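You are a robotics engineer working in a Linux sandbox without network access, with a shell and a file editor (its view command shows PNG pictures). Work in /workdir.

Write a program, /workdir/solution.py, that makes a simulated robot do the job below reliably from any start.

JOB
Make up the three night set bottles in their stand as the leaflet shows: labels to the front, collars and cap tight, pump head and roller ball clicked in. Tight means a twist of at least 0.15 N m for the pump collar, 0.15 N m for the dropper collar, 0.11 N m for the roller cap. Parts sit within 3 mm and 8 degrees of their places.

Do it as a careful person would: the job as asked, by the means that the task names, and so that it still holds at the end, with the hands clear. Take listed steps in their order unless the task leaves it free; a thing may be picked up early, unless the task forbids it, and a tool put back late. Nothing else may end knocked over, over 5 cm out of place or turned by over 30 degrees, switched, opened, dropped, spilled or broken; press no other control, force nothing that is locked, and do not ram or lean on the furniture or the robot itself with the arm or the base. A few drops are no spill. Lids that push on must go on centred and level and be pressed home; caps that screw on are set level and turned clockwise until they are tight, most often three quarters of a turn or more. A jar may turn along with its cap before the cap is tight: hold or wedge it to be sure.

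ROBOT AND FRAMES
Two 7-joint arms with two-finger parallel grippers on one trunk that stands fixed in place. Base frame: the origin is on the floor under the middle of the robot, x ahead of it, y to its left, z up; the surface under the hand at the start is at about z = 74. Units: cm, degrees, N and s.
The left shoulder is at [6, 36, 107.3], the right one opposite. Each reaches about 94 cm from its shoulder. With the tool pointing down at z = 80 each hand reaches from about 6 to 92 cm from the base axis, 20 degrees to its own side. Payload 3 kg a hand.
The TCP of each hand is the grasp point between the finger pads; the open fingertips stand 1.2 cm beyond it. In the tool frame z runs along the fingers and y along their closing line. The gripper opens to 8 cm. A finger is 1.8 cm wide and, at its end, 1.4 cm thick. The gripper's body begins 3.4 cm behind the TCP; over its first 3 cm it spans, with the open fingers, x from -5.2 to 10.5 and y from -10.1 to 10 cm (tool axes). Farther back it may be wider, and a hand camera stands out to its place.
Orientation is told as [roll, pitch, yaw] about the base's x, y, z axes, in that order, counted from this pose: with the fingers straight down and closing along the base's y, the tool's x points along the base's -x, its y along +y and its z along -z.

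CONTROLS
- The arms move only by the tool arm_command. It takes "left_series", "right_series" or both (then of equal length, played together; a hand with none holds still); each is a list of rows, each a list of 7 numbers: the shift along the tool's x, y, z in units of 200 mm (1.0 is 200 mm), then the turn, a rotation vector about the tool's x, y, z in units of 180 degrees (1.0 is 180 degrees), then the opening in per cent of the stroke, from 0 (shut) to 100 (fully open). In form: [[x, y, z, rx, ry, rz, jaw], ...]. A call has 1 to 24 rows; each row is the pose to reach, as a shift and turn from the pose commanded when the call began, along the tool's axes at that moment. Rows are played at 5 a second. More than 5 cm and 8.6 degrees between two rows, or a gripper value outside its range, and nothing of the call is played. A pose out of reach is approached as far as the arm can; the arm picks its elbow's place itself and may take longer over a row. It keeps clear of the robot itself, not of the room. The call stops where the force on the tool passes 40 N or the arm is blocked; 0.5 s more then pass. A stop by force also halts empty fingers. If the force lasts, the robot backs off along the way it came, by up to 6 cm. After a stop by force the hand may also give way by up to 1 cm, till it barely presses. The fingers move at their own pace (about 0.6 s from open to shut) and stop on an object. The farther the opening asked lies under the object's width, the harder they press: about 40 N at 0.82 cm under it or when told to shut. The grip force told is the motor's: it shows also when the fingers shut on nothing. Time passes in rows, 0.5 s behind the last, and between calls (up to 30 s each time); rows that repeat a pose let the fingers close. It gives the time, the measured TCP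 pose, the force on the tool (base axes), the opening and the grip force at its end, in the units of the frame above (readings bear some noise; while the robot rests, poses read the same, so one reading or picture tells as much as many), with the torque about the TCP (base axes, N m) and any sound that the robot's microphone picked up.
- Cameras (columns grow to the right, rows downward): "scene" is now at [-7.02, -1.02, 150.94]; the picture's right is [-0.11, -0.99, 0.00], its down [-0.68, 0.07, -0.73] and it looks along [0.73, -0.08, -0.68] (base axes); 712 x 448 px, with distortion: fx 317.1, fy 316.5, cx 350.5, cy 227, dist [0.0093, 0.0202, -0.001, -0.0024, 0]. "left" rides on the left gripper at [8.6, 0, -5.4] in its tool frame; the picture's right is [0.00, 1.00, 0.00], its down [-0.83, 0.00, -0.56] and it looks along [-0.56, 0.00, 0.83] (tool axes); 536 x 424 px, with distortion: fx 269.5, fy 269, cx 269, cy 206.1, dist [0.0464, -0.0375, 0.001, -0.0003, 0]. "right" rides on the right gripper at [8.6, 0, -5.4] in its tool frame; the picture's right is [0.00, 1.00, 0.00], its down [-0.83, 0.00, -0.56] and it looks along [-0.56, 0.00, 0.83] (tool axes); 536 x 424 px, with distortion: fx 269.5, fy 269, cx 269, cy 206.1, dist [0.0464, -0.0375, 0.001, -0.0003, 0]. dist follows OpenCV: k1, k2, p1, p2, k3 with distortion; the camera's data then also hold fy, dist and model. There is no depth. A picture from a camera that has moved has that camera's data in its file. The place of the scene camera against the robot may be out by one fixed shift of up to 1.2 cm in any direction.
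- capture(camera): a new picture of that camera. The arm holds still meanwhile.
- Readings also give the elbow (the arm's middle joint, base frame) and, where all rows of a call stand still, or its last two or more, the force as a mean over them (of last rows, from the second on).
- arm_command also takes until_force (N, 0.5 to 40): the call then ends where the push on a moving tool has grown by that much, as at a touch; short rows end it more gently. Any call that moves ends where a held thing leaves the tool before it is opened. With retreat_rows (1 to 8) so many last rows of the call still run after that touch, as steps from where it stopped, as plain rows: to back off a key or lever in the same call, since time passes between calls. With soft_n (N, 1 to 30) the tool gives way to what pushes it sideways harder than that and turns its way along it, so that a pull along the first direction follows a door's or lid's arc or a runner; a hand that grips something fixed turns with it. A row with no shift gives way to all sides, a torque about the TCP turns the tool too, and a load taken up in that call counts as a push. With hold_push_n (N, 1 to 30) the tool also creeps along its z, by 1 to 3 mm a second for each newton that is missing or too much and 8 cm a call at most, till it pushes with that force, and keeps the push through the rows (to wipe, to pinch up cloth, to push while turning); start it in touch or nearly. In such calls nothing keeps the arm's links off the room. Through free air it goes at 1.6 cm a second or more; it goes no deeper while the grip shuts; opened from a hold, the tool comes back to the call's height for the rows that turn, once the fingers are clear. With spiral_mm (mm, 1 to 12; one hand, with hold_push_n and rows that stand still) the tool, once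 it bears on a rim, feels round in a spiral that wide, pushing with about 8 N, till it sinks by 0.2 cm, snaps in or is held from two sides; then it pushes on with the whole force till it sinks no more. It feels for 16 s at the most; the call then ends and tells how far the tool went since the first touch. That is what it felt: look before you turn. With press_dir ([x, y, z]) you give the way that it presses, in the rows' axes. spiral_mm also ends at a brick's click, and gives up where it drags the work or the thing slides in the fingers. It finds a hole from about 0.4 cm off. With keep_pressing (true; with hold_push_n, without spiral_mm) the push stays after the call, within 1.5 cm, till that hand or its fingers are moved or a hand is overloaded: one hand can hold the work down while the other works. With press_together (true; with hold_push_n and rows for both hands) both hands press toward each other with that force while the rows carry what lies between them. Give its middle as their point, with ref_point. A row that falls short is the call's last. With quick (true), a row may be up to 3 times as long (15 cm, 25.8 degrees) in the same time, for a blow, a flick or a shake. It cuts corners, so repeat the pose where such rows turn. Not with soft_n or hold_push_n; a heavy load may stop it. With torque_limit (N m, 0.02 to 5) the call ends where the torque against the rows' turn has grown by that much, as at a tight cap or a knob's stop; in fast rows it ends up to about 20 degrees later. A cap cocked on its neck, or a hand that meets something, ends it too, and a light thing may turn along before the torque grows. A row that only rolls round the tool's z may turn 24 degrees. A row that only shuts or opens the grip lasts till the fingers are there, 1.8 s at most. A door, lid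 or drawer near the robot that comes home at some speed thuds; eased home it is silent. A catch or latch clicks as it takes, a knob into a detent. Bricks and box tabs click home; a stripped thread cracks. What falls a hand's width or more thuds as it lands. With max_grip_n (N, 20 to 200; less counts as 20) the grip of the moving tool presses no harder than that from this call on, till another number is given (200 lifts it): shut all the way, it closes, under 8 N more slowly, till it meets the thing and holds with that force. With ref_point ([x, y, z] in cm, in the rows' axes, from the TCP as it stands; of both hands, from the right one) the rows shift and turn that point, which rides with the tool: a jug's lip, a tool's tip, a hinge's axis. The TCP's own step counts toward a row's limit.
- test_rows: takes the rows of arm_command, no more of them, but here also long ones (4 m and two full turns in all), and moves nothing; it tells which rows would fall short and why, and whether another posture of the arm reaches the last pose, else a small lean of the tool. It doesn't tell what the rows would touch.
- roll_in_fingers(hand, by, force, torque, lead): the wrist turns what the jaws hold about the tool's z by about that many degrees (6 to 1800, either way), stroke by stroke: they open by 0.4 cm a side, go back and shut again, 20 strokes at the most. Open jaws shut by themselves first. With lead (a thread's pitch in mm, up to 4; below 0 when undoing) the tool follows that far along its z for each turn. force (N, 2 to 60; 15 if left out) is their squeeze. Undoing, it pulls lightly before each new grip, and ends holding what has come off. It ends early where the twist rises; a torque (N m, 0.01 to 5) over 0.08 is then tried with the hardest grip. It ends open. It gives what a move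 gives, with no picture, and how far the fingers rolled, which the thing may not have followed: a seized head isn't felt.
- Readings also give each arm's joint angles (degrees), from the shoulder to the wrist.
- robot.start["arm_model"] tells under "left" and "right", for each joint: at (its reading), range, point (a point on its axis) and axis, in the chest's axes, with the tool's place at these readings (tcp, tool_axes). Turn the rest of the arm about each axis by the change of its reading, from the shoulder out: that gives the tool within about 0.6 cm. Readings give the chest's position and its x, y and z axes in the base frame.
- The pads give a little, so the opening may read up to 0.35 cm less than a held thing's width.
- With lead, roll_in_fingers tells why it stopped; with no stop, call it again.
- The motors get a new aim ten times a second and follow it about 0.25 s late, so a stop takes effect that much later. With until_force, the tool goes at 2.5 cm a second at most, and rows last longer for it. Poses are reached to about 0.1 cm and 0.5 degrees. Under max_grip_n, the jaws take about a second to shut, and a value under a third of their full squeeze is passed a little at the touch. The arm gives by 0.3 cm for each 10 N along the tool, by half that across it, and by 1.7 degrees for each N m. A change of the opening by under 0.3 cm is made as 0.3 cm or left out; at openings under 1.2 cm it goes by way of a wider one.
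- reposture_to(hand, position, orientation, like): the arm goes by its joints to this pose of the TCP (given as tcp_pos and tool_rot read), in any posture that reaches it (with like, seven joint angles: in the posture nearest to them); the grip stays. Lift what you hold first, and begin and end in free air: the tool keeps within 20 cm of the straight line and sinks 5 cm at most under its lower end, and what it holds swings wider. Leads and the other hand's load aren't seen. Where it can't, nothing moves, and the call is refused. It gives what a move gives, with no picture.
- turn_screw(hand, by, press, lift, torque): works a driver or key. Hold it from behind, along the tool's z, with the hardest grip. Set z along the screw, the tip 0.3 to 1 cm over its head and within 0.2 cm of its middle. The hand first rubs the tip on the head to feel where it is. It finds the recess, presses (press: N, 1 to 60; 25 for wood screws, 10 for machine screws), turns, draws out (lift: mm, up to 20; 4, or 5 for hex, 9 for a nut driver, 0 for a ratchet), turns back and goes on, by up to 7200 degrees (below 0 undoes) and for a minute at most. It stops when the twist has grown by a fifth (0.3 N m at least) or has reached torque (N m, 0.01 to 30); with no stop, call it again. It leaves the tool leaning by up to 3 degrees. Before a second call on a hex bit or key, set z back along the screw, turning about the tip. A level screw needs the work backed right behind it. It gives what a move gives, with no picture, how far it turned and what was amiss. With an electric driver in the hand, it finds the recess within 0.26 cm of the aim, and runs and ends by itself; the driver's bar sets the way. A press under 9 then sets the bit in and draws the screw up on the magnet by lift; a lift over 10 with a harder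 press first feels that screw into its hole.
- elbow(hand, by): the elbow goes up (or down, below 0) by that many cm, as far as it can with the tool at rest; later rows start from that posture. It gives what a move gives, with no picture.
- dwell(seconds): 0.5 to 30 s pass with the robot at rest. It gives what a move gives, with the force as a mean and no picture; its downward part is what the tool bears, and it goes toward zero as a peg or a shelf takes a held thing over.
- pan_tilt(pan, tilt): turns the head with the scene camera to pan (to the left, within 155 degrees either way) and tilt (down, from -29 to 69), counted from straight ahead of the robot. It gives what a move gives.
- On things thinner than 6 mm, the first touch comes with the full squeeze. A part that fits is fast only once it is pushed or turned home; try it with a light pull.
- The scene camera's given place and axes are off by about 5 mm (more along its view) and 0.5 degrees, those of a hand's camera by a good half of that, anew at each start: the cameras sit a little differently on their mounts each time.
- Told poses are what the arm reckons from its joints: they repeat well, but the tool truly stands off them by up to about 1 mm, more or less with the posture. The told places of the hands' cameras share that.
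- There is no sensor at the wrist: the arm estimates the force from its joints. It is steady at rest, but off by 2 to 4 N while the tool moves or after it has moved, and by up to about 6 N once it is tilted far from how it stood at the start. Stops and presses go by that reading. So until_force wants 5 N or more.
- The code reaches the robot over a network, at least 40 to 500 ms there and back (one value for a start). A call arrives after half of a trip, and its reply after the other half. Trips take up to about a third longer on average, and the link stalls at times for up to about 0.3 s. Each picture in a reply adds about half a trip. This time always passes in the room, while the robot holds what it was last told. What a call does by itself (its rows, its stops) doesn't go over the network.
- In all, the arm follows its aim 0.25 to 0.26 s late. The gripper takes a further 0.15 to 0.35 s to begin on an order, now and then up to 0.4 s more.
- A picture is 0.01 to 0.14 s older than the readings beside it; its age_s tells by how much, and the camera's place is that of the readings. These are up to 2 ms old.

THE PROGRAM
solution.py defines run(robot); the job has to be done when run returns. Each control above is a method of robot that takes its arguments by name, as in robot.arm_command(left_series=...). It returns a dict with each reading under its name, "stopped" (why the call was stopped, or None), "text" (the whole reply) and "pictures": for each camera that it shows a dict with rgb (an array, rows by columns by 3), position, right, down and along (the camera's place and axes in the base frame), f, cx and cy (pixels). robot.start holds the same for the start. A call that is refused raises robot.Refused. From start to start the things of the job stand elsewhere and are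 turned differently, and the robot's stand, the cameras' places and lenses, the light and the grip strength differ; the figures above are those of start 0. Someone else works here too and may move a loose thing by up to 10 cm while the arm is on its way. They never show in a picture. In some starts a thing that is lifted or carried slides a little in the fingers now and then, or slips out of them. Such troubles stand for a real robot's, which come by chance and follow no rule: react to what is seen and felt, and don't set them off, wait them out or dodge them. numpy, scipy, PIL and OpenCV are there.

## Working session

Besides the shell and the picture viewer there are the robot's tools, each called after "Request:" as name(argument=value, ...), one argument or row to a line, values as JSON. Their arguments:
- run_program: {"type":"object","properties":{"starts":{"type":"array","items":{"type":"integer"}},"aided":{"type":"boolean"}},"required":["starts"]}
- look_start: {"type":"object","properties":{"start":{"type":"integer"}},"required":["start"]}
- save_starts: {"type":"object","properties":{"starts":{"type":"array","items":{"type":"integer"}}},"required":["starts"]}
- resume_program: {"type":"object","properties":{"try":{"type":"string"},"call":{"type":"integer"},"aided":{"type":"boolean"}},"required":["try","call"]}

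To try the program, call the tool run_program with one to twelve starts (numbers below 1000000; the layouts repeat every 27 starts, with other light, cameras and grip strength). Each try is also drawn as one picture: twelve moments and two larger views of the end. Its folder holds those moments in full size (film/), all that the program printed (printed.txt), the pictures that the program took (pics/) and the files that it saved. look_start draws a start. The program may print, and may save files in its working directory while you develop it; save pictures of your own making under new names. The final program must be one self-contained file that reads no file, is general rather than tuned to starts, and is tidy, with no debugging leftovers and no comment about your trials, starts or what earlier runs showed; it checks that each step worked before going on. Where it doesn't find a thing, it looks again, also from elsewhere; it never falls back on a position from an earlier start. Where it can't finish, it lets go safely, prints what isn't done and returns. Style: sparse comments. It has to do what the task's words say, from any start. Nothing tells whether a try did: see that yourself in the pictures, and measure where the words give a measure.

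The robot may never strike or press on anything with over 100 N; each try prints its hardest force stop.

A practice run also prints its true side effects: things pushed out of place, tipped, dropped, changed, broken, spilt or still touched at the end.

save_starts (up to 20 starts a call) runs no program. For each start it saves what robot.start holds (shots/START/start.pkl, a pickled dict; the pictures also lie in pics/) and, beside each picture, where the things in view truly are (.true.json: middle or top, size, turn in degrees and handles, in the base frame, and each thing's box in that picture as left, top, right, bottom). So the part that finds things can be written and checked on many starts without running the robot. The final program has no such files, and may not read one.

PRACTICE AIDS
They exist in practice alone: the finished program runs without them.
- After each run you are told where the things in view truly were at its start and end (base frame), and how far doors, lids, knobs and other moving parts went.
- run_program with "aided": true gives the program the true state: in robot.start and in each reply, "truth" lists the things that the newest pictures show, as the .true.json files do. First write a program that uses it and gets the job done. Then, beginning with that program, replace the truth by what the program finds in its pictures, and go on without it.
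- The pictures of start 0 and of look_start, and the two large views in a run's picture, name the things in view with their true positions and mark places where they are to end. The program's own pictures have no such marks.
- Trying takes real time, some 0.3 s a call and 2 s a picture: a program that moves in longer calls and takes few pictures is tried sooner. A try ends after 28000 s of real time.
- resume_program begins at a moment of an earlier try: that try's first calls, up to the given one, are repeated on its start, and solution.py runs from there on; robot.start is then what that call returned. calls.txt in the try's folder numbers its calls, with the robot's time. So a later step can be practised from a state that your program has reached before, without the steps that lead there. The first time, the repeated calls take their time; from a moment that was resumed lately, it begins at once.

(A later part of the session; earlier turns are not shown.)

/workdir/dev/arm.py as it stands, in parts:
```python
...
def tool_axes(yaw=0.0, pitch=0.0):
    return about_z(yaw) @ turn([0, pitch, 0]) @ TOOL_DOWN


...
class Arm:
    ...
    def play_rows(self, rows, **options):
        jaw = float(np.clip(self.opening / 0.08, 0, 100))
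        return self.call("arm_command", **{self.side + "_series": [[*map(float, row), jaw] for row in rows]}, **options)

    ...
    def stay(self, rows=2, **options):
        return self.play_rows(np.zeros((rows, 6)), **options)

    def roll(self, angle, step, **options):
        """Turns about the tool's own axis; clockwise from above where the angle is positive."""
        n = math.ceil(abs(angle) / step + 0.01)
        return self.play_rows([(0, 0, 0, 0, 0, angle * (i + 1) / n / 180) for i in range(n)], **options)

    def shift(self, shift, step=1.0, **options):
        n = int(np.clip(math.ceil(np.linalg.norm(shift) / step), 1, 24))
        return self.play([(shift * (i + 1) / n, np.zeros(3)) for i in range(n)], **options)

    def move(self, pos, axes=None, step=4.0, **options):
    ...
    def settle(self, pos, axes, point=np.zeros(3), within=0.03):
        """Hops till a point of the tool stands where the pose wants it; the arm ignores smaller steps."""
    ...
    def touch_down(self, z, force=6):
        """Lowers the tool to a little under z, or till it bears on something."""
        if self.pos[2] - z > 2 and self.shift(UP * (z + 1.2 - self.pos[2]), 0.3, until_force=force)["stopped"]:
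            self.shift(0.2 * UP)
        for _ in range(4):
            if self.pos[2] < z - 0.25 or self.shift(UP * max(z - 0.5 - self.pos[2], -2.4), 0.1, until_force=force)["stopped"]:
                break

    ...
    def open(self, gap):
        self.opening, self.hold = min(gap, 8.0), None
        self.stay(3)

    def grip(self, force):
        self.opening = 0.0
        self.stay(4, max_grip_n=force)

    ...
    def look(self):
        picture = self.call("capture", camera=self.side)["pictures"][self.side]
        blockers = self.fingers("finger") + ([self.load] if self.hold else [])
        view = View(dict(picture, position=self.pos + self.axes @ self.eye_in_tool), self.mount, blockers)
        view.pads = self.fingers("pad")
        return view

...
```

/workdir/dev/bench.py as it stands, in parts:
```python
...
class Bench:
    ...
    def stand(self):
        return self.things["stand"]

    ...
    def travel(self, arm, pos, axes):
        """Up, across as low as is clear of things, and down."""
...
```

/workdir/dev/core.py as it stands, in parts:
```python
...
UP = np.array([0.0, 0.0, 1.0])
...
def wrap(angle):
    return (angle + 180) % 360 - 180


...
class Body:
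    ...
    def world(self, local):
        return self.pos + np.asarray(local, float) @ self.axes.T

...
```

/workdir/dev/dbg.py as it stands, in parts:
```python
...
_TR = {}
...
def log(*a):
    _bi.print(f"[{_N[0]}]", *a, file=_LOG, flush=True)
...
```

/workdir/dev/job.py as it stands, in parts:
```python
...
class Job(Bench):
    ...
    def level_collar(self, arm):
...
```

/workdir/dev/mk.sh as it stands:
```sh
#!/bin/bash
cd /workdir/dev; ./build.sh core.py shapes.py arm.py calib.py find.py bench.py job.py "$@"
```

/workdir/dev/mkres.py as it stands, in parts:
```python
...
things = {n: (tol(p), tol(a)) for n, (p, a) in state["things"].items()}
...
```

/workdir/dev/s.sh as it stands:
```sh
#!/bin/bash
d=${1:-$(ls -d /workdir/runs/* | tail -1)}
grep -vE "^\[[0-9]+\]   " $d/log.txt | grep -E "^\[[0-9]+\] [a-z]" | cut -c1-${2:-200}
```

```bash
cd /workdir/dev
cat > x11.py <<'EOF'
def experiment(job):
    a, b = job.arms
    P = a.pos.copy(); A = a.axes; bottle = job.things["lotion bottle"]
    def S(tag): a.look(); log(tag, round(a.yaw, 1), a.twist, a.force, a.pos, *[f"{_TR[n]['centre'][2]} {_TR[n]['foot_top_z']} y{_TR[n]['yaw']} t{_TR[n]['tilt']} |" for n in ("pump collar", "pump stem", "lotion bottle")], _TR["stand"]["centre"], _TR["stand"]["yaw"])
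    S("start")
    a.shift(4 * UP); a.opening = 0.5
    A = tool_axes(job.stand.yaw + 90 + 180 * 0)
    Q = job.stand.world((3.15, -3.0, 2.8 + 1.2))
    R = tool_axes(job.stand.yaw + 90, -35)
    Q = job.stand.world((3.0, -3.0, 2.8 + 1.2))
    a.move(Q + (-4, 0, 16), R); a.move(Q + (-2, 0, 3), R, 2, until_force=8); a.move(Q + UP * .8, R, 1, until_force=8); S("over stand")
    a.touch_down(Q[2] - 1); a.shift(-.6 * UP, .2); a.stay(5); S("stand pressed")
    a.shift(2 * UP); a.move(Q + (-5, 0, 17), R); a.move(P + 4 * UP, A); S("after stand")
    a.open(6.0)
    Q = np.r_[bottle.world((0, 0, 10))[:2], 85.3]
    a.opening = 3.7; A = tool_axes(job.stand.yaw + 90 + 45); a.move(Q + UP * 3, A); a.settle(Q + UP * 2.8, A); S("over bottle")
    a.opening = 6; A = tool_axes(job.stand.yaw + 90, -30); Q = bottle.world((0, 0, 7.3))
    a.move(Q - 6 * A[:, 2], A); a.move(Q, A, 1, until_force=8); S("round bottle")
    a.grip(20); a.stay(5); S("bottle gripped")
    a.open(6); a.shift(-6 * A[:, 2]); S("end")
EOF
python3 mkres.py 069_start3 331 x11.py
```

```text
['lotion bottle', 'serum bottle', 'eye gel bottle', 'pump stem', 'pump collar'] None
```

Request:
resume_program(
  try="069_start3",
  call=331,
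  aided=true,
)

```text
start 3: the program ran to its end; ended at 499 s after 25 calls; force stops 0; side effects: lotion collar is still touched; picture: runs/076_start3/film.png
truly, at the start (base frame, cm): bottle stand middle [72.9, 4.2, 75.4], turned -94.0 degrees; lotion bottle middle [76.0, 34.5, 79.4], turned -76.0 degrees; serum bottle middle [77.2, -14.7, 78.4], turned -104.0 degrees; eye gel bottle middle [76.0, 24.0, 78.0], turned -102.0 degrees; pump stem middle [76.5, 41.0, 79.8], turned -90.0 degrees; dropper pipette middle [79.5, -31.5, 79.2], turned -84.0 degrees; pump collar middle [69.0, 37.0, 75.3], turned -90.0 degrees; pump head middle [69.2, 27.8, 75.3], turned -20.0 degrees; dropper collar middle [70.6, -18.9, 75.3], turned -84.0 degrees; roller ball middle [72.6, -32.3, 75.7], turned -84.0 degrees; roller cap middle [75.2, -24.5, 76.0], turned -84.0 degrees; left serum tray middle [73.0, 31.5, 78.2], turned -90.0 degrees; right serum tray middle [75.0, -22.5, 77.3], turned -84.0 degrees
truly, at the end (base frame, cm): bottle stand middle [72.9, 4.2, 75.4], turned -94.0 degrees; lotion bottle middle [73.4, 10.6, 79.8], turned -95.0 degrees; serum bottle middle [72.9, 4.2, 78.8], turned -94.0 degrees; eye gel bottle middle [72.4, -1.8, 78.4], turned -94.0 degrees; pump stem middle [73.5, 10.6, 83.1], turned -98.0 degrees; dropper pipette middle [79.5, -31.5, 79.2], turned -84.0 degrees; pump collar middle [73.4, 10.6, 85.4], turned -101.0 degrees; pump head middle [69.2, 27.8, 75.3], turned -20.0 degrees; dropper collar middle [70.6, -18.9, 75.3], turned -84.0 degrees; roller ball middle [72.6, -32.3, 75.7], turned -84.0 degrees; roller cap middle [75.2, -24.5, 76.0], turned -84.0 degrees; left serum tray middle [73.0, 31.5, 78.2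], turned -90.0 degrees; night set leaflet middle [105.0, 15.0, 87.3], turned -88.0 degrees; right serum tray middle [75.0, -22.5, 77.3], turned -84.0 degrees
CRASH Trouble("the left arm was stopped: stopped in row 8 (left hand): the force on the tool changed by as much as was asked; the commanded pose now lies on the row's line, as far along as the tool got")
```

```bash
cd /workdir; dev/s.sh "" 230
```

```text
[1] start -4.2 -0.13 [-0.3  1.8  2.1] [73.44 10.56 88.14] 85.2 [84.3, 86.1] y-99.0 t0 | 82.9 [77.7, 88.2] y-95.0 t1 | 79.8 [74.8, 84.8] y-95.0 t0 | [72.9, 4.2, 75.4] -94.0
[6] over stand -4.2 0.16 [-1.6  0.7  1.1] [69.68  1.6  78.82] 85.2 [84.3, 86.1] y-99.0 t0 | 82.9 [77.7, 88.2] y-95.0 t1 | 79.8 [74.8, 84.8] y-95.0 t0 | [72.9, 4.2, 75.4] -94.0
[10] stand pressed -4.1 0.03 [-5.4  2.4 13.1] [69.66  1.56 78.32] 85.4 [84.5, 86.3] y-100.0 t0 | 82.9 [77.7, 88.2] y-95.0 t1 | 79.8 [74.8, 84.8] y-95.0 t0 | [72.9, 4.2, 75.4] -94.0
[14] after stand -4.9 0.09 [ 0.  -0.5  1.1] [73.41 10.49 92.21] 85.4 [84.5, 86.3] y-100.0 t0 | 83.1 [77.9, 88.3] y-98.0 t0 | 79.8 [74.8, 84.8] y-95.0 t0 | [72.9, 4.2, 75.4] -94.0
[22] over bottle 40.8 -0.13 [-0.4 -1.1  2.5] [73.45 10.52 88.11] 85.4 [84.5, 86.3] y-100.0 t0 | 83.1 [77.9, 88.3] y-98.0 t0 | 79.8 [74.8, 84.8] y-95.0 t0 | [72.9, 4.2, 75.4] -94.0
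```

```bash
cd /workdir/dev; cat a2.py | head -50; cat a1.py | head -40
```

```text
import glob,re,numpy as np
np.set_printoptions(suppress=True,linewidth=200,precision=2)
rows=[]
for r in sorted(glob.glob('/workdir/runs/069_start*')):
    s=int(r.split('start')[1]); ev=[]
    for l in open(r+'/log.txt',errors='ignore'):
        w=l.replace('[',' ').replace(']',' ').replace('|',' ').split()
        if len(w)>1 and w[1] in('REST','LIFT','DROP','HELD','COCKED'): ev.append((w[1],[float(x) for x in w[2:]]))
    for i,(k,v) in enumerate(ev):
        if k=='HELD': break
        if k=='DROP' and i+2<len(ev) and ev[i+1][0]=='REST':
            a=ev[i+1][1]; held=i+3<len(ev) and ev[i+3][0]=='HELD'; li=ev[i-1][1]; nx=ev[i+2][1]
            prev=[e for e in ev[:i] if e[0]=='REST'][-1][1]
            rows.append(dict(s=s,k=v[0],touch=v[1],h=v[2],gap=v[3],gx=v[4],gy=v[5],dx=v[6],dy=v[7],tilt=v[8],ty=v[9],tx=v[10],c=a[2]<85.29,H=held,pc=prev[2]<85.29,
              cyaw=a[5]-a[15],syaw=a[10]-a[15],ctl=li[7],stl=li[12],dcy=a[5]-li[6],dsy=a[10]-li[11],lcy=nx[6]-a[5],n=a[1],zs=a[7],fs=a[8],ct=a[6],st=a[11]))
R={k:np.array([r[k] for r in rows],float) for k in rows[0]}
import pickle; pickle.dump(R,open('r069.pkl','wb'))
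print(len(rows),R['c'].sum(),R['H'].sum())
def by(name,x,edges):
    i=np.digitize(x,edges); print(name,*[f"<{e}: {int(R['c'][i==j].sum())}/{(i==j).sum()}({int(R['H'][i==j].sum())})" for j,e in enumerate(list(edges)+['inf'])],sep='  ')
by('touch',R['touch'],[.5]); by('prev c',R['pc'],[.5]); by('h',R['h'],[2.5,3,3.5,4,4.5]); by('dx',R['dx'],[-.08,-.04,0,.04,.08]); by('dy',R['dy'],[-.08,-.04,0,.04,.08]); by('tilt',R['tilt'],[-2,-1,-.3,.3,1,2])
by('syaw',R['syaw']%22.5,[3,6,9,12,15,18,21]); by('syaw90',R['syaw']%90,[10,20,30,40,50,60,70,80]); by('cyaw',R['cyaw']%360,list(range(30,360,30))); by('cyaw22',R['cyaw']%22.5,[3,6,9,12,15,18,21]);by('cyaw30',R['cyaw']%30,[4,8,12,16,20,24,27]); by('stl',R['stl'],[.5,1.5,2.5]); by('gap',R['gap'],[1.055,1.07,1.085,1.1,1.115])
for r in rows:
    if r['H']: print({k:round(float(v),2) for k,v in r.items()})
c=(R['c']>0)&(R['H']==0)
for k in('dcy','dsy','lcy','ct','st','zs','fs'): print(k,dict(zip(*[x.tolist() for x in np.unique(R[k][c],return_counts=True)])))
import glob,re,numpy as np
np.set_printoptions(suppress=True,linewidth=200,precision=3)
rows=[]
for r in sorted(glob.glob('/workdir/runs/069_start*')):
    s=int(r.split('start')[1]); ev=[]
    for l in open(r+'/log.txt',errors='ignore'):
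        w=l.replace('[',' ').replace(']',' ').replace('|',' ').split()
        if len(w)>1 and w[1] in('REST','LIFT','DROP','HELD','COCKED'): ev.append((w[1],[float(x) for x in w[2:]]))
    seq=''
    for i,(k,v) in enumerate(ev):
        if k=='DROP' and i+2<len(ev) and ev[i+1][0]=='REST':
            z=ev[i+1][1][2]; held=i+3<len(ev) and ev[i+3][0]=='HELD'
            prev=[e for e in ev[:i] if e[0]=='REST'][-1][1]
            rows.append([s,*v,z,held,prev[2],ev[i+1][1][1]])
            seq+='H' if held else 'c' if z<85.29 else '3' if z<85.35 else '.' if z<85.55 else 'X'
    print(s,seq)
R=np.array(rows); np.save('r069.npy',R)
```

```bash
cd /workdir/dev; python3 a2.py | cut -c1-330; python3 a1.py
```

```text
801 123.0 10.0
touch  <0.5: 116/615(8)  <inf: 7/186(2)
prev c  <0.5: 96/688(9)  <inf: 27/113(1)
h  <2.5: 16/126(1)  <3: 16/150(1)  <3.5: 25/129(2)  <4: 18/142(0)  <4.5: 27/124(3)  <inf: 21/130(3)
dx  <-0.08: 1/45(0)  <-0.04: 21/137(3)  <0: 48/202(5)  <0.04: 37/183(1)  <0.08: 13/155(1)  <inf: 3/79(0)
dy  <-0.08: 4/64(0)  <-0.04: 9/81(0)  <0: 54/280(6)  <0.04: 50/236(4)  <0.08: 4/73(0)  <inf: 2/67(0)
tilt  <-2: 5/61(0)  <-1: 16/74(2)  <-0.3: 6/46(0)  <0.3: 74/438(5)  <1: 5/55(0)  <2: 5/65(2)  <inf: 12/62(1)
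syaw  <3: 11/148(5)  <6: 3/37(0)  <9: 0/14(0)  <12: 3/19(0)  <15: 8/70(0)  <18: 38/196(0)  <21: 51/230(3)  <inf: 9/87(2)
syaw90  <10: 9/85(4)  <20: 8/81(0)  <30: 4/52(2)  <40: 4/34(0)  <50: 29/181(4)  <60: 3/22(0)  <70: 26/131(0)  <80: 1/20(0)  <inf: 39/195(0)
cyaw  <30: 16/153(0)  <60: 22/158(0)  <90: 5/71(0)  <120: 9/42(3)  <150: 4/41(0)  <180: 0/4(0)  <210: 6/19(1)  <240: 11/57(0)  <270: 7/46(0)  <300: 0/12(0)  <330: 19/90(1)  <inf: 24/108(5)
cyaw22  <3: 12/104(0)  <6: 18/122(0)  <9: 19/106(2)  <12: 11/81(1)  <15: 15/88(4)  <18: 31/141(2)  <21: 14/116(1)  <inf: 3/43(0)
cyaw30  <4: 18/92(1)  <8: 8/95(0)  <12: 16/98(0)  <16: 19/124(3)  <20: 19/117(3)  <24: 18/113(2)  <27: 12/90(1)  <inf: 13/72(0)
stl  <0.5: 24/156(1)  <1.5: 49/343(2)  <2.5: 50/300(7)  <inf: 0/2(0)
gap  <1.055: 4/37(0)  <1.07: 23/102(1)  <1.085: 43/310(3)  <1.1: 13/53(1)  <1.115: 18/182(2)  <inf: 22/117(3)
{'s': 0.0, 'k': 2.0, 'touch': 0.0, 'h': 4.04, 'gap': 1.12, 'gx': -0.02, 'gy': -0.01, 'dx': -0.02, 'dy': 0.01, 'tilt': 1.0, 'ty': -0.0, 'tx': 0.6, 'c': 1.0, 'H': 1.0, 'pc': 0.0, 'cyaw': -7.0, 'syaw': 0.0, 'ctl': 2.0, 'stl': 2.0, 'dcy': -2.0, 'dsy': -4.0, 'lcy': -1.0, 'n': 249.0, 'zs': 83.0, 'fs': 77.7, 'ct': 0.0, 'st': 1.0}
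{'s': 16.0, 'k': 83.0, 'touch': 0.0, 'h': 3.41, 'gap': 1.12, 'gx': -0.0, 'gy': 0.01, 'dx': -0.07, 'dy': -0.01, 'tilt': -1.1, 'ty': 0.3, 'tx': -1.1, 'c': 1.0, 'H': 1.0, 'pc': 0.0, 'cyaw': -9.0, 'syaw': 110.0, 'ctl': 2.0, 'stl': 2.0, 'dcy': -1.0, 'dsy': -2.0, 'lcy': -2.0, 'n': 1099.0, 'zs': 83.0, 'fs': 77.7, 'ct': 0.0, 'st': 1.0}
{'s': 19.0, 'k': 59.0, 'touch': 0.0, 'h': 4.03, 'gap': 1.1, 'gx': 0.06, 'gy': -0.03, 'dx': 0.05, 'dy': -0.0, 'tilt': 2.3, 'ty': 0.2, 'tx': 2.1, 'c': 1.0, 'H': 1.0, 'pc': 0.0, 'cyaw': -29.0, 'syaw': 181.0, 'ctl': 2.0, 'stl': 2.0, 'dcy': 0.0, 'dsy': -1.0, 'lcy': -1.0, 'n': 849.0, 'zs': 82.9, 'fs': 77.7, 'ct': 0.0, 'st': 1.0}
{'s': 2.0, 'k': 69.0, 'touch': 0.0, 'h': 3.35, 'gap': 1.09, 'gx': -0.0, 'gy': 0.01, 'dx': -0.02, 'dy': -0.01, 'tilt': -0.0, 'ty': 0.1, 'tx': -0.0, 'c': 1.0, 'H': 1.0, 'pc': 0.0, 'cyaw': 199.0, 'syaw': -46.0, 'ctl': 0.0, 'stl': 0.0, 'dcy': 0.0, 'dsy': -1.0, 'lcy': -3.0, 'n': 919.0, 'zs': 83.0, 'fs': 77.7, 'ct': 0.0, 'st': 1.0}
{'s': 21.0, 'k': 33.0, 'touch': 0.0, 'h': 4.54, 'gap': 1.07, 'gx': 0.01, 'gy': -0.02, 'dx': -0.04, 'dy': -0.03, 'tilt': 0.0, 'ty': 0.2, 'tx': 0.2, 'c': 1.0, 'H': 1.0, 'pc': 0.0, 'cyaw': -14.0, 'syaw': 0.0, 'ctl': 2.0, 'stl': 2.0, 'dcy': 0.0, 'dsy': -2.0, 'lcy': -3.0, 'n': 588.0, 'zs': 83.0, 'fs': 77.7, 'ct': 0.0, 'st': 1.0}
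{'s': 24.0, 'k': 38.0, 'touch': 0.0, 'h': 4.68, 'gap': 1.08, 'gx': 0.0, 'gy': 0.03, 'dx': -0.0, 'dy': 0.02, 'tilt': -1.6, 'ty': -0.0, 'tx': -1.6, 'c': 1.0, 'H': 1.0, 'pc': 0.0, 'cyaw': -35.0, 'syaw': 0.0, 'ctl': 1.0, 'stl': 1.0, 'dcy': 0.0, 'dsy': -1.0, 'lcy': -2.0, 'n': 635.0, 'zs': 82.9, 'fs': 77.7, 'ct': 0.0, 'st': 1.0}
{'s': 3.0, 'k': 63.0, 'touch': 0.0, 'h': 4.37, 'gap': 1.08, 'gx': 0.0, 'gy': -0.04, 'dx': -0.03, 'dy': -0.01, 'tilt': -0.3, 'ty': -0.2, 'tx': -0.3, 'c': 1.0, 'H': 1.0, 'pc': 0.0, 'cyaw': 103.0, 'syaw': 133.0, 'ctl': 2.0, 'stl': 2.0, 'dcy': 0.0, 'dsy': -1.0, 'lcy': -2.0, 'n': 851.0, 'zs': 82.9, 'fs': 77.7, 'ct': 0.0, 'st': 1.0}
{'s': 5.0, 'k': 46.0, 'touch': 1.0, 'h': 4.58, 'gap': 1.1, 'gx': 0.01, 'gy': 0.01, 'dx': -0.05, 'dy': 0.03, 'tilt': 0.0, 'ty': -0.0, 'tx': 0.0, 'c': 1.0, 'H': 1.0, 'pc': 0.0, 'cyaw': -14.0, 'syaw': -45.0, 'ctl': 2.0, 'stl': 2.0, 'dcy': 1.0, 'dsy': 1.0, 'lcy': -3.0, 'n': 704.0, 'zs': 82.9, 'fs': 77.7, 'ct': 0.0, 'st': 1.0}
{'s': 7.0, 'k': 77.0, 'touch': 1.0, 'h': 2.57, 'gap': 1.12, 'gx': -0.03, 'gy': 0.03, 'dx': -0.01, 'dy': 0.02, 'tilt': 0.0, 'ty': -0.1, 'tx': -0.0, 'c': 1.0, 'H': 1.0, 'pc': 0.0, 'cyaw': 103.0, 'syaw': 110.0, 'ctl': 2.0, 'stl': 2.0, 'dcy': 1.0, 'dsy': -2.0, 'lcy': -1.0, 'n': 1037.0, 'zs': 83.0, 'fs': 77.7, 'ct': 0.0, 'st': 1.0}
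{'s': 9.0, 'k': 91.0, 'touch': 0.0, 'h': 2.09, 'gap': 1.06, 'gx': 0.04, 'gy': 0.03, 'dx': 0.01, 'dy': -0.01, 'tilt': 1.7, 'ty': -0.2, 'tx': 1.7, 'c': 1.0, 'H': 1.0, 'pc': 1.0, 'cyaw': 104.0, 'syaw': 134.0, 'ctl': 1.0, 'stl': 1.0, 'dcy': 0.0, 'dsy': 0.0, 'lcy': -2.0, 'n': 1189.0, 'zs': 82.9, 'fs': 77.7, 'ct': 0.0, 'st': 1.0}
dcy {-2.0: 3, -1.0: 13, 0.0: 71, 1.0: 22, 2.0: 4}
dsy {-3.0: 4, -2.0: 6, -1.0: 22, 0.0: 42, 1.0: 27, 2.0: 8, 3.0: 3, 4.0: 1}
lcy {-9.0: 2, -4.0: 3, -3.0: 2, -2.0: 13, -1.0: 26, 0.0: 44, 1.0: 8, 2.0: 5, 3.0: 3, 4.0: 3, 5.0: 1, 8.0: 1, 9.0: 1, 10.0: 1}
ct {0.0: 113}
st {1.0: 113}
zs {82.9: 37, 83.0: 76}
fs {77.7: 113}
0 ..H.............................................................................................................
11 .c.......c.........cc......c...c..........c....c...c...c......c.......c.c........c........................ccc.
14 ....c...............cc...c.c.............c.cc......c...c......c.cc..c.......c..c...c.......c...........c...........c..c.
16 ..c...c.cc.c....................................cc.c....................c.....c....H.............c.cc.....................
19 ......................c...........c............cc..c.c.....Hcccccccccccccccccccccccccccccccccccccccccccccccccccccccccccc
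2 ......c.cc...............ccccccc................c.....ccc.c..c.....c.H......Hcccccccccccccccccccccccccccc
21 .....c...........c..c............H
24 ..................c......c........c...H.............X
3 ...........c..c.c.c...c.......c........ccc......c.........c....HcccccccccccccccHcccccccccccccccccccccccccccccc
5 .......cc......................cc........c....H.........................................................................
7 c..c...cc...........c......c......c.........c...c............................H
9 ..c...........c.cc...c............................c........................ccc........c...cH
```

```bash
cd /workdir; wc -l runs/035_start3/calls.txt runs/036_start3/calls.txt; cut -c1-200 runs/036_start3/log.txt | head; cut -c1-200 runs/035_start3/log.txt | head -8; grep -n "hold_push_n" -B8 -A8 runs/019_start3/solution.py | tail -60 | cut -c1-200
```

```text
 191 runs/035_start3/calls.txt
 182 runs/036_start3/calls.txt
 373 total
[1]   295s l arm_24 {'torque_limit': 0.4, 'hold_push_n': 28} p[74.04 10.34 86.12] r[-0.1, -0.7, -54.3] F[-2.1, 1.4, 5.1] Tz-0.2 g3.05/31.9 stops so far: 1, the hardest at 56 N stopped in row 14 (left 
[2]   capture left
[2] TRUE pump col [74.0, 10.4, 85.5] [84.5, 86.4] y82.0 t2 | pump ste [74.0, 10.4, 83.2] [77.9, 88.4] y-128.0 t2 | lotion b [73.7, 10.5, 79.9] [74.8, 85.0] y-95.0 t4 |
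[3]   296s l arm_3  p[74.04 10.35 86.02] r[-0.1, -0.7, -54.3] F[0.1, 0.9, 1.7] Tz0.0 g4.35/0.0 stops so far: 1, the hardest at 56 N
[4]   298s l arm_5  p[73.99 10.35 90.96] r[-0.1, -0.7, -54.3] F[-0.8, -1.4, -0.1] Tz-0.13 g4.35/0.0 stops so far: 1, the hardest at 56 N
[5]   capture left
[5] TRUE pump col [73.3, 10.6, 85.4] [84.4, 86.4] y84.0 t2 | pump ste [73.5, 10.6, 83.1] [77.9, 88.4] y-126.0 t2 | lotion b [73.4, 10.6, 79.8] [74.8, 84.8] y-95.0 t0 |
[1]   capture left
[1] TRUE pump col [73.7, 10.5, 85.4] [84.5, 86.3] y-148.0 t1 | pump ste [73.7, 10.5, 83.2] [77.9, 88.4] y-116.0 t1 | lotion b [73.5, 10.5, 79.9] [74.8, 84.9] y-95.0 t2 |
[2]   290s l arm_3 {'hold_push_n': 28} p[73.82 10.5  86.1 ] r[-0.3, 0.0, 75.4] F[-8.0, 1.4, 24.8] Tz-0.15 g3.05/32.1 stops so far: 1, the hardest at 56 N
[3]   capture left
[3] TRUE pump col [73.8, 10.5, 85.4] [84.4, 86.3] y-148.0 t1 | pump ste [73.8, 10.5, 83.1] [77.9, 88.3] y-116.0 t1 | lotion b [73.6, 10.5, 79.8] [74.7, 84.9] y-95.0 t3 |
[4]   293s l arm_4 {'torque_limit': 0.6, 'hold_push_n': 28} p[73.91 10.46 86.09] r[-0.6, 0.2, 55.8] F[-10.1, 1.7, 28.6] Tz0.14 g3.05/32.2 stops so far: 1, the hardest at 56 N
[5]   capture left
[5] TRUE pump col [73.9, 10.5, 85.4] [84.4, 86.3] y-168.0 t1 | pump ste [73.9, 10.5, 83.1] [77.9, 88.3] y-121.0 t1 | lotion b [73.6, 10.5, 79.8] [74.7, 85.0] y-95.0 t3 |
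637-
638-    def down(a, held, goal_z, push=8, spiral=3):
639-        left = lambda: world(a, held).pos[2] - goal_z
640-        if left() > 2.5: a.shift([0, 0, 1.5 - left()], .3, until_force=6)
641-        r = a.shift([0, 0, -min(left() + .4, 2.4)], .1, until_force=6); log("DOWN", held[0], "left", round(left(), 2))
642-        if not r["stopped"]: r = a.shift([0, 0, -max(left(), 0) - .4], .1, until_force=6); log("DOWN", held[0], "left", round(left(), 2))
643-        if left() > .25:
644-            a.look(); T(held[0])
645:            a.stay(2, hold_push_n=push, spiral_mm=spiral); log("SPIRAL", held[0], "left", round(left(), 2))
646-            r = a.shift([0, 0, -min(max(left(), 0) + .4, 2.4)], .1, until_force=6); log("DOWN", held[0], "left", round(left(), 2))
647-        a.look(); T(held[0])
648-
649-    def leave(a, name, width):
650-        a.open(width + .8); a.shift([0, 0, 4], 1); a.look(); T(name)
651-
652-    def put_bottle(a, name, yaw_off, depth):
653-        at, half, sh, neck, bore, H, _ = BOTTLES[name]
--
678-    a.play([(np.array([-.3, .08, -2.5]) * (i + 1) / 24, np.array([0, .6, 0]) * (i + 1) / 24) for i in range(24)]); a.look(); T("pump stem", "lotion bottle")
679-    a.stay(5); a.look(); T("pump stem")
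680-    if not done():
681-        a.shift([-.3, .08, -2.6], 1.3); a.look(); T("pump stem", "lotion bottle")
682-    leave(a, "pump stem", 1.2)
683-    if not done():
684-        held = insert(a, "pump collar", mouth + UP * 3.5, 1.75, 3.2, 0, sy + 80, mouth[2] - .4, force=40)
685-        for f in (10, 20, 28):
686:            a.play([(np.zeros(3), UP * -10 * (i + 1)) for i in range(24)], hold_push_n=f, torque_limit=.4); a.look(); T("pump collar", "pump stem", "lotion bottle")
687-            a.open(4.2); a.move(a.pos, tool_axes(sy + 80)); a.grip(40)
688-        leave(a, "pump collar", 3.2)
```

```bash
cd /workdir/dev
cat > x12.py <<'EOF'
def experiment(job):
    a, b = job.arms
    bottle = job.things["lotion bottle"]; A = a.axes
    P = np.r_[73.47, 10.55, 87.75]
    def T(): return " ".join(f"{_TR[n]['centre'][2]} {_TR[n]['foot_top_z']} y{_TR[n]['yaw']} t{_TR[n]['tilt']} |" for n in ("pump collar", "pump stem", "lotion bottle"))
    def S(tag): a.look(); log(tag, a.twist, T(), a.sounds); a.sounds = ""
    for k, h in enumerate([6, 7, 8, 9] * 8):
        a.opening = 2.4; a.move(P + .3 * UP, A, 2); a.settle(P, A, within=.04); a.grip(20)
        top = a.pos + h * UP; R = a.axes
        a.move(top, R, 3); a.settle(top, R, within=.03)
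        a.opening = 2.4; a.stay(2); a.move(P + UP * .6, A, 3); S(f"drop {h}")
        t = _TR["pump collar"]
        if t["centre"][2] > 85.55 or t["tilt"] > 8:
            a.shift(3 * UP); job.level_collar(a); a.opening = 2.4; job.travel(a, P + 3 * UP, A); continue
        if t["centre"][2] < 85.29:
            Q = P - 1.85 * UP; a.open(4.4); a.move(Q + UP * .3, A, 1); a.settle(Q, A, within=.04); a.grip(40); S("gripped")
            if _TR["pump collar"]["centre"][2] < 85.29:
                for j in range(4): a.roll(20, 5); S("turn")
                if _TR["pump collar"]["centre"][2] < 85.25: break
            a.open(4.4); a.move(P + UP * .5, A)
EOF
python3 mkres.py 069_start3 331 x12.py
```

```text
['lotion bottle', 'serum bottle', 'eye gel bottle', 'pump stem', 'pump collar'] None
```

Request:
resume_program(
  try="069_start3",
  call=331,
  aided=true,
)

```text
start 3: the program ran to its end; ended at 653 s after 178 calls; force stops 0; side effects: lotion collar is still touched; picture: runs/077_start3/film.png
truly, at the start (base frame, cm): bottle stand middle [72.9, 4.2, 75.4], turned -94.0 degrees; lotion bottle middle [76.0, 34.5, 79.4], turned -76.0 degrees; serum bottle middle [77.2, -14.7, 78.4], turned -104.0 degrees; eye gel bottle middle [76.0, 24.0, 78.0], turned -102.0 degrees; pump stem middle [76.5, 41.0, 79.8], turned -90.0 degrees; dropper pipette middle [79.5, -31.5, 79.2], turned -84.0 degrees; pump collar middle [69.0, 37.0, 75.3], turned -90.0 degrees; pump head middle [69.2, 27.8, 75.3], turned -20.0 degrees; dropper collar middle [70.6, -18.9, 75.3], turned -84.0 degrees; roller ball middle [72.6, -32.3, 75.7], turned -84.0 degrees; roller cap middle [75.2, -24.5, 76.0], turned -84.0 degrees; left serum tray middle [73.0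, 31.5, 78.2], turned -90.0 degrees; right serum tray middle [75.0, -22.5, 77.3], turned -84.0 degrees
truly, at the end (base frame, cm): bottle stand middle [72.9, 4.2, 75.4], turned -94.0 degrees; lotion bottle middle [73.4, 10.6, 79.8], turned -95.0 degrees; serum bottle middle [72.9, 4.2, 78.8], turned -94.0 degrees; eye gel bottle middle [72.4, -1.8, 78.4], turned -94.0 degrees; pump stem middle [73.6, 10.6, 82.9], turned -123.0 degrees; dropper pipette middle [79.5, -31.5, 79.2], turned -84.0 degrees; pump collar middle [73.5, 10.6, 85.2], turned 95.0 degrees; pump head middle [69.2, 27.8, 75.3], turned -20.0 degrees; dropper collar middle [70.6, -18.9, 75.3], turned -84.0 degrees; roller ball middle [72.6, -32.3, 75.7], turned -84.0 degrees; roller cap middle [75.2, -24.5, 76.0], turned -84.0 degrees; left serum tray middle [73.0, 31.5, 78.2], turned -90.0 degrees; night set leaflet middle [105.0, 15.0, 87.3], turned -88.0 degrees; right serum tray middle [75.0, -22.5, 77.3], turned -84.0 degrees
```

```bash
cd /workdir; dev/s.sh "" 180
```

```text
[10] drop 6 0.05 85.4 [84.5, 86.3] y-105.0 t1 | 83.1 [77.9, 88.3] y-100.0 t1 | 79.8 [74.8, 84.8] y-94.0 t0 | 
[18] drop 7 0.11 85.4 [84.4, 86.4] y-105.0 t2 | 83.1 [77.9, 88.4] y-102.0 t2 | 79.8 [74.8, 84.8] y-94.0 t0 | 
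[27] drop 8 0.01 85.2 [84.3, 86.1] y-105.0 t0 | 82.9 [77.7, 88.1] y-103.0 t1 | 79.8 [74.8, 84.8] y-94.0 t0 | 
[33] gripped 0.03 85.2 [84.3, 86.2] y-105.0 t0 | 83.0 [77.7, 88.2] y-103.0 t1 | 79.8 [74.8, 84.8] y-94.0 t0 | 
[35] turn -0.02 85.3 [84.4, 86.2] y-125.0 t0 | 83.1 [77.9, 88.3] y-102.0 t0 | 79.8 [74.8, 84.8] y-95.0 t0 | 
[37] turn -0.02 85.3 [84.4, 86.2] y-145.0 t0 | 83.1 [77.9, 88.3] y-103.0 t0 | 79.8 [74.8, 84.8] y-95.0 t0 | 
[39] turn -0.08 85.3 [84.4, 86.3] y-165.0 t0 | 83.1 [77.9, 88.3] y-106.0 t0 | 79.8 [74.8, 84.8] y-95.0 t0 | 
[41] turn -0.19 85.3 [84.4, 86.2] y175.0 t0 | 83.1 [77.9, 88.3] y-110.0 t0 | 79.8 [74.8, 84.8] y-96.0 t0 | 
[51] drop 9 -0.01 85.4 [84.4, 86.3] y179.0 t1 | 83.1 [77.9, 88.4] y-105.0 t1 | 79.8 [74.8, 84.8] y-95.0 t0 | thud
[60] drop 6 0.12 85.4 [84.4, 86.4] y-175.0 t2 | 83.1 [77.9, 88.4] y-103.0 t2 | 79.8 [74.8, 84.8] y-95.0 t0 | 
[68] drop 7 -0.09 85.4 [84.5, 86.3] y-177.0 t1 | 83.1 [77.9, 88.3] y-106.0 t1 | 79.8 [74.8, 84.8] y-95.0 t0 | 
[77] drop 8 0.07 85.4 [84.5, 86.3] y-176.0 t1 | 83.1 [77.9, 88.3] y-105.0 t1 | 79.8 [74.8, 84.8] y-95.0 t0 | 
[86] drop 9 0.03 85.2 [84.3, 86.1] y-175.0 t0 | 82.9 [77.7, 88.2] y-99.0 t1 | 79.8 [74.8, 84.8] y-95.0 t0 | thud
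[91] gripped -0.16 85.3 [84.4, 86.2] y-175.0 t0 | 83.1 [77.9, 88.3] y-99.0 t0 | 79.8 [74.8, 84.8] y-95.0 t0 | 
[103] drop 6 0.03 85.4 [84.4, 86.4] y-175.0 t2 | 83.1 [77.9, 88.4] y-100.0 t2 | 79.8 [74.8, 84.8] y-95.0 t0 | 
[116] drop 7 0.07 85.4 [84.5, 86.3] y-174.0 t1 | 83.1 [77.9, 88.3] y-98.0 t1 | 79.8 [74.8, 84.8] y-94.0 t0 | 
[124] drop 8 0.0 85.4 [84.3, 86.5] y-179.0 t5 | 83.1 [77.8, 88.4] y-98.0 t4 | 79.8 [74.8, 84.8] y-94.0 t0 | 
[132] drop 9 0.02 85.4 [84.5, 86.3] y178.0 t1 | 83.1 [77.9, 88.4] y-94.0 t1 | 79.8 [74.8, 84.8] y-94.0 t0 | 
[142] drop 6 0.02 85.4 [84.4, 86.4] y180.0 t2 | 83.1 [77.9, 88.4] y-94.0 t2 | 79.8 [74.8, 84.8] y-94.0 t0 | 
[154] drop 7 -0.13 85.4 [84.4, 86.4] y176.0 t2 | 83.1 [77.9, 88.4] y-97.0 t2 | 79.8 [74.8, 84.8] y-94.0 t0 | 
[165] drop 8 0.15 85.2 [84.3, 86.1] y175.0 t0 | 82.9 [77.7, 88.2] y-107.0 t1 | 79.8 [74.8, 84.8] y-94.0 t0 | 
[170] gripped 0.08 85.2 [84.3, 86.1] y175.0 t0 | 82.9 [77.7, 88.2] y-107.0 t1 | 79.8 [74.8, 84.8] y-94.0 t0 | 
[172] turn -0.2 85.2 [84.3, 86.1] y155.0 t0 | 82.9 [77.7, 88.2] y-113.0 t2 | 79.8 [74.8, 84.8] y-96.0 t0 | 
[174] turn 0.16 85.2 [84.3, 86.1] y135.0 t0 | 82.9 [77.7, 88.2] y-117.0 t2 | 79.8 [74.8, 84.8] y-96.0 t0 | 
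[176] turn 0.03 85.2 [84.3, 86.1] y115.0 t0 | 82.9 [77.6, 88.1] y-120.0 t2 | 79.8 [74.8, 84.8] y-95.0 t0 | 
[178] turn 0.12 85.2 [84.3, 86.1] y95.0 t0 | 82.9 [77.6, 88.1] y-123.0 t2 | 79.8 [74.8, 84.8] y-95.0 t0 | 
```

```bash
cd /workdir/dev
cat > x13.py <<'EOF'
def experiment(job):
    a, b = job.arms
    rng = np.random.default_rng(1)
    C = np.r_[73.45, 10.56, 86.0]
    def T(): return " ".join(f"{_TR[n]['centre'][2]} y{_TR[n]['yaw']} t{_TR[n]['tilt']} |" for n in ("pump collar", "pump stem", "lotion bottle"))
    a.open(4.4); a.look()
    for k in range(50):
        dz = rng.uniform(-.5, .3); push = rng.choice([26, 30]); rate = rng.choice([4, 10, 20]); n = int(min(24, 160 / rate)); grip = int(rng.choice([20, 40]))
        A = tool_axes(75); a.roll(a.yaw - 75, 20)
        a.move(C + (dz + .3) * UP, A, 1); a.settle(C + dz * UP, A, within=.05); a.grip(grip)
        c0, s0 = _TR["pump collar"]["yaw"], _TR["pump stem"]["yaw"]
        r = a.roll(rate * n - .5, rate, hold_push_n=int(push), torque_limit=.6)
        hand = a.yaw - 75; F = a.force; p = a.pos
        a.open(4.4); a.look()
        log(f"trial dz {dz:.2f} push {push} rate {rate} grip {grip} hand {hand:.0f} col {wrap(_TR['pump collar']['yaw'] - c0 - hand):.0f} stem {wrap(_TR['pump stem']['yaw'] - s0):.0f}", F, p - C - dz * UP, bool(r["stopped"]), T())
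        if _TR["pump collar"]["centre"][2] < 85.25: break
        a.move(np.r_[C[:2], 86.4], tool_axes(a.yaw), 1)
EOF
python3 mkres.py 069_start3 331 x13.py
```

```text
['lotion bottle', 'serum bottle', 'eye gel bottle', 'pump stem', 'pump collar'] None
```

Request:
resume_program(
  try="069_start3",
  call=331,
  aided=true,
)

```text
start 3: the program ran to its end; ended at 697 s after 134 calls; force stops 0; side effects: lotion flask is still touched; picture: runs/078_start3/film.png
truly, at the start (base frame, cm): bottle stand middle [72.9, 4.2, 75.4], turned -94.0 degrees; lotion bottle middle [76.0, 34.5, 79.4], turned -76.0 degrees; serum bottle middle [77.2, -14.7, 78.4], turned -104.0 degrees; eye gel bottle middle [76.0, 24.0, 78.0], turned -102.0 degrees; pump stem middle [76.5, 41.0, 79.8], turned -90.0 degrees; dropper pipette middle [79.5, -31.5, 79.2], turned -84.0 degrees; pump collar middle [69.0, 37.0, 75.3], turned -90.0 degrees; pump head middle [69.2, 27.8, 75.3], turned -20.0 degrees; dropper collar middle [70.6, -18.9, 75.3], turned -84.0 degrees; roller ball middle [72.6, -32.3, 75.7], turned -84.0 degrees; roller cap middle [75.2, -24.5, 76.0], turned -84.0 degrees; left serum tray middle [73.0, 31.5, 78.2], turned -90.0 degrees; right serum tray middle [75.0, -22.5, 77.3], turned -84.0 degrees
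truly, at the end (base frame, cm): bottle stand middle [72.9, 4.2, 75.4], turned -95.0 degrees; lotion bottle middle [73.5, 10.6, 79.8], turned -96.0 degrees; serum bottle middle [73.0, 4.2, 78.8], turned -94.0 degrees; eye gel bottle middle [72.4, -1.8, 78.4], turned -95.0 degrees; pump stem middle [73.6, 10.5, 82.6], turned 175.0 degrees; dropper pipette middle [79.5, -31.5, 79.2], turned -84.0 degrees; pump collar middle [73.5, 10.6, 85.2], turned 17.0 degrees; pump head middle [69.2, 27.8, 75.3], turned -20.0 degrees; dropper collar middle [70.6, -18.9, 75.3], turned -84.0 degrees; roller ball middle [72.6, -32.3, 75.7], turned -84.0 degrees; roller cap middle [75.2, -24.5, 76.0], turned -84.0 degrees; left serum tray middle [73.0, 31.5, 78.2], turned -90.0 degrees; night set leaflet middle [105.0, 15.0, 87.3], turned -88.0 degrees; right serum tray middle [75.0, -22.5, 77.3], turned -84.0 degrees
```

```bash
cd /workdir; dev/s.sh "" 190
```

```text
[9] trial dz -0.09 push 30 rate 20 grip 20 hand -160 col 13 stem -46 [-6.  -0.5 29. ] [ 0.2  -0.27 -1.12] False 85.4 y114.0 t5 | 83.1 y-142.0 t3 | 79.8 y-94.0 t0 |
[16] trial dz 0.26 push 26 rate 4 grip 20 hand -95 col 3 stem -40 [-5.2  1.  24.2] [ 0.15 -0.11 -1.44] False 85.4 y174.0 t2 | 83.1 y-37.0 t2 | 79.8 y-94.0 t0 |
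[24] trial dz -0.16 push 26 rate 20 grip 20 hand -160 col -0 stem -23 [-6.3  1.6 26.3] [ 0.12 -0.08 -0.22] False 85.4 y21.0 t2 | 83.1 y-53.0 t2 | 79.8 y-95.0 t0 |
[33] trial dz -0.06 push 26 rate 4 grip 20 hand -95 col 1 stem -15 [-7.6  2.1 26. ] [ 0.26 -0.14 -0.59] False 85.5 y-22.0 t3 | 83.2 y-18.0 t3 | 79.9 y-94.0 t3 |
[43] trial dz 0.10 push 30 rate 10 grip 40 hand -159 col 11 stem -14 [-9.8  3.4 31.7] [ 0.2  -0.14 -0.46] False 85.4 y-130.0 t2 | 83.1 y9.0 t2 | 79.8 y-95.0 t0 |
[51] trial dz 0.13 push 26 rate 4 grip 20 hand -96 col 9 stem -22 [-6.   2.8 27.2] [ 0.34 -0.12 -0.78] False 85.4 y-129.0 t2 | 83.1 y76.0 t2 | 79.8 y-95.0 t0 |
[59] trial dz -0.14 push 30 rate 4 grip 20 hand -95 col 5 stem -12 [-7.7  3.5 27.5] [ 0.29 -0.14 -0.21] False 85.4 y-162.0 t2 | 83.1 y122.0 t2 | 79.8 y-95.0 t0 |
[67] trial dz -0.34 push 26 rate 10 grip 20 hand -159 col 10 stem -20 [-3.5  2.8 25.5] [ 0.2  -0.19 -0.38] False 85.4 y113.0 t2 | 83.1 y167.0 t2 | 79.8 y-95.0 t0 |
[75] trial dz 0.10 push 26 rate 4 grip 20 hand -95 col -1 stem -14 [-4.   2.9 27.7] [ 0.28 -0.1  -0.75] False 85.4 y55.0 t2 | 83.1 y-172.0 t2 | 79.8 y-95.0 t0 |
[83] trial dz 0.28 push 26 rate 20 grip 40 hand -159 col 1 stem -23 [-7.4  1.3 25.3] [ 0.18 -0.09 -0.11] False 85.4 y-97.0 t2 | 83.1 y172.0 t2 | 79.8 y-95.0 t0 |
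[91] trial dz 0.08 push 26 rate 10 grip 40 hand -159 col 1 stem -18 [-5.8  3.3 26. ] [ 0.21 -0.09 -0.19] False 85.4 y-177.0 t2 | 83.1 y-140.0 t2 | 79.8 y-95.0 t0 |
[99] trial dz -0.37 push 26 rate 4 grip 40 hand -95 col 2 stem -11 [-6.   0.6 25.4] [ 0.27 -0.04 -0.03] False 85.4 y162.0 t2 | 83.1 y-80.0 t2 | 79.8 y-95.0 t0 |
[107] trial dz -0.09 push 26 rate 4 grip 20 hand -96 col 7 stem -14 [-6.4  1.8 22.1] [ 0.27 -0.11 -0.67] False 85.5 y107.0 t5 | 83.2 y-59.0 t5 | 79.9 y-95.0 t4 |
[115] trial dz 0.12 push 30 rate 10 grip 40 hand -160 col 14 stem -23 [-9.   1.3 30.3] [ 0.17 -0.18 -0.81] False 85.4 y50.0 t2 | 83.1 y19.0 t2 | 79.8 y-95.0 t0 |
[123] trial dz 0.23 push 26 rate 4 grip 40 hand -95 col 10 stem -15 [-6.5  1.5 25.4] [ 0.32 -0.09 -0.4 ] False 85.4 y87.0 t2 | 83.1 y126.0 t2 | 79.8 y-95.0 t0 |
[134] trial dz -0.13 push 30 rate 10 grip 20 hand -132 col 3 stem -27 [-2.2 -1.   5.2] [ 0.29 -0.35 -1.2 ] True 85.2 y17.0 t0 | 82.6 y175.0 t1 | 79.8 y-96.0 t0 |
```

```bash
cd /workdir; grep -E "^\[(12[3-9]|13[0-4]|[1-9])\]" runs/078_start3/log.txt | cut -c1-330; tail -12 runs/078_start3/calls.txt
```

```text
[1]   464s l arm_3  p[73.45 10.57 88.12] r[-0.1, -0.3, -4.2] F[-0.3, 1.9, 2.2] Tz-0.14 g4.4/0.0
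[2]   capture left
[3]   465s l arm_4  p[73.48 10.56 88.13] r[-0.2, 0.3, 75.3] F[-1.5, 0.1, 2.1] Tz-0.12 g4.4/0.1
[4]   466s l arm_3  p[73.43 10.56 86.17] r[0.0, -0.2, 74.8] F[-2.7, 0.4, 1.9] Tz-0.09 g4.4/0.1
[5]   467s l arm_2  p[73.44 10.51 85.95] r[0.0, -0.2, 74.8] F[-1.5, 1.0, 1.5] Tz0.0 g4.4/0.1
[6]   469s l arm_4 {'max_grip_n': 20} p[73.43 10.52 85.94] r[0.0, -0.2, 74.8] F[-1.4, 0.8, 1.7] Tz0.0 g3.13/17.4
[7]   472s l arm_8 {'hold_push_n': 30, 'torque_limit': 0.6} p[73.65 10.29 84.79] r[0.9, 0.0, -85.0] F[-6.0, -0.5, 29.0] Tz0.18 g3.08/19.9
[8]   474s l arm_3  p[73.76 10.27 84.9 ] r[0.9, 0.0, -85.1] F[-1.1, -1.3, 2.0] Tz0.08 g4.4/0.1
[9]   capture left
[9] trial dz -0.09 push 30 rate 20 grip 20 hand -160 col 13 stem -46 [-6.  -0.5 29. ] [ 0.2  -0.27 -1.12] False 85.4 y114.0 t5 | 83.1 y-142.0 t3 | 79.8 y-94.0 t0 |
[123]   capture left
[123] trial dz 0.23 push 26 rate 4 grip 40 hand -95 col 10 stem -15 [-6.5  1.5 25.4] [ 0.32 -0.09 -0.4 ] False 85.4 y87.0 t2 | 83.1 y126.0 t2 | 79.8 y-95.0 t0 |
[124]   683s l arm_1  p[73.05 10.6  84.91] r[-0.2, 0.7, -20.8] F[0.2, -1.4, 5.3] Tz0.01 g4.35/0.0
[125]   685s l arm_5  p[73.11 10.64 84.94] r[0.6, 0.2, 75.4] F[-1.5, -2.2, 4.1] Tz0.15 g4.35/0.1
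[126]   686s l arm_2  p[73.41 10.53 85.95] r[0.3, 0.0, 74.6] F[-1.4, 1.0, -1.3] Tz-0.3 g4.35/0.2
[127]   687s l arm_2  p[73.51 10.53 85.92] r[0.3, 0.0, 74.6] F[-1.8, -1.8, 0.4] Tz-0.01 g4.35/0.2
[128]   688s l arm_2  p[73.48 10.61 85.85] r[0.3, 0.0, 74.6] F[-1.7, 0.0, 1.7] Tz0.03 g4.35/0.1
[129]   689s l arm_2  p[73.36 10.56 85.89] r[0.3, 0.0, 74.6] F[-1.5, 0.7, 1.8] Tz-0.12 g4.35/0.1
[130]   690s l arm_2  p[73.47 10.54 85.82] r[0.3, 0.0, 74.6] F[-1.2, -0.4, 2.2] Tz-0.09 g4.35/0.1
[131]   692s l arm_4 {'max_grip_n': 20} p[73.48 10.53 85.83] r[0.2, 0.0, 74.6] F[-1.1, -0.3, 2.1] Tz-0.1 g3.16/19.1
[132]   696s l arm_16 {'hold_push_n': 30, 'torque_limit': 0.6} p[73.74 10.21 84.67] r[0.0, -0.5, -56.9] F[-2.2, -1.0, 5.2] Tz0.15 g3.08/19.0 stopped in row 14 (left hand): the torque grew by the amount asked; the commanded pose is now the measured one
[133]   697s l arm_3  p[73.74 10.21 84.65] r[0.1, -0.5, -57.0] F[-1.6, -1.5, 4.6] Tz0.14 g4.37/0.1
[134]   capture left
[134] trial dz -0.13 push 30 rate 10 grip 20 hand -132 col 3 stem -27 [-2.2 -1.   5.2] [ 0.29 -0.35 -1.2 ] True 85.2 y17.0 t0 | 82.6 y175.0 t1 | 79.8 y-96.0 t0 |
[134] END 
454 682.5 s capture
455 683.3 s arm_command
456 684.9 s arm_command
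457 685.8 s arm_command
458 686.8 s arm_command
459 687.7 s arm_command
460 688.7 s arm_command
461 689.6 s arm_command
462 691.6 s arm_command
463 695.6 s arm_command
464 697.1 s arm_command
465 697.2 s capture
```

```bash
cd /workdir/dev
cat > x14.py <<'EOF'
def experiment(job):
    a, b = job.arms
    def T(): return " ".join(f"{_TR[n]['centre']} y{_TR[n]['yaw']} t{_TR[n]['tilt']} |" for n in ("pump collar", "pump stem", "lotion bottle"))
    def S(tag): a.look(); log(tag, round(a.yaw), a.pos, a.force, a.twist, T())
    step = 159.5 / 16
    r = a.play_rows([(0, 0, 0, 0, 0, step * (i + 1) / 180) for i in range(10)], hold_push_n=30, torque_limit=.6); S("ten")
    for k in range(4):
        r = a.play_rows([(0, 0, 0, 0, 0, step * (i + 1) / 180) for i in range(2)], hold_push_n=30, torque_limit=.6); S("two")
    a.open(4.4); S("open")
    for k in range(5): a.stay(5); S("wait")
EOF
python3 mkres.py 078_start3 130 x14.py
```

```text
['lotion bottle', 'serum bottle', 'eye gel bottle', 'pump stem', 'pump collar'] None
```

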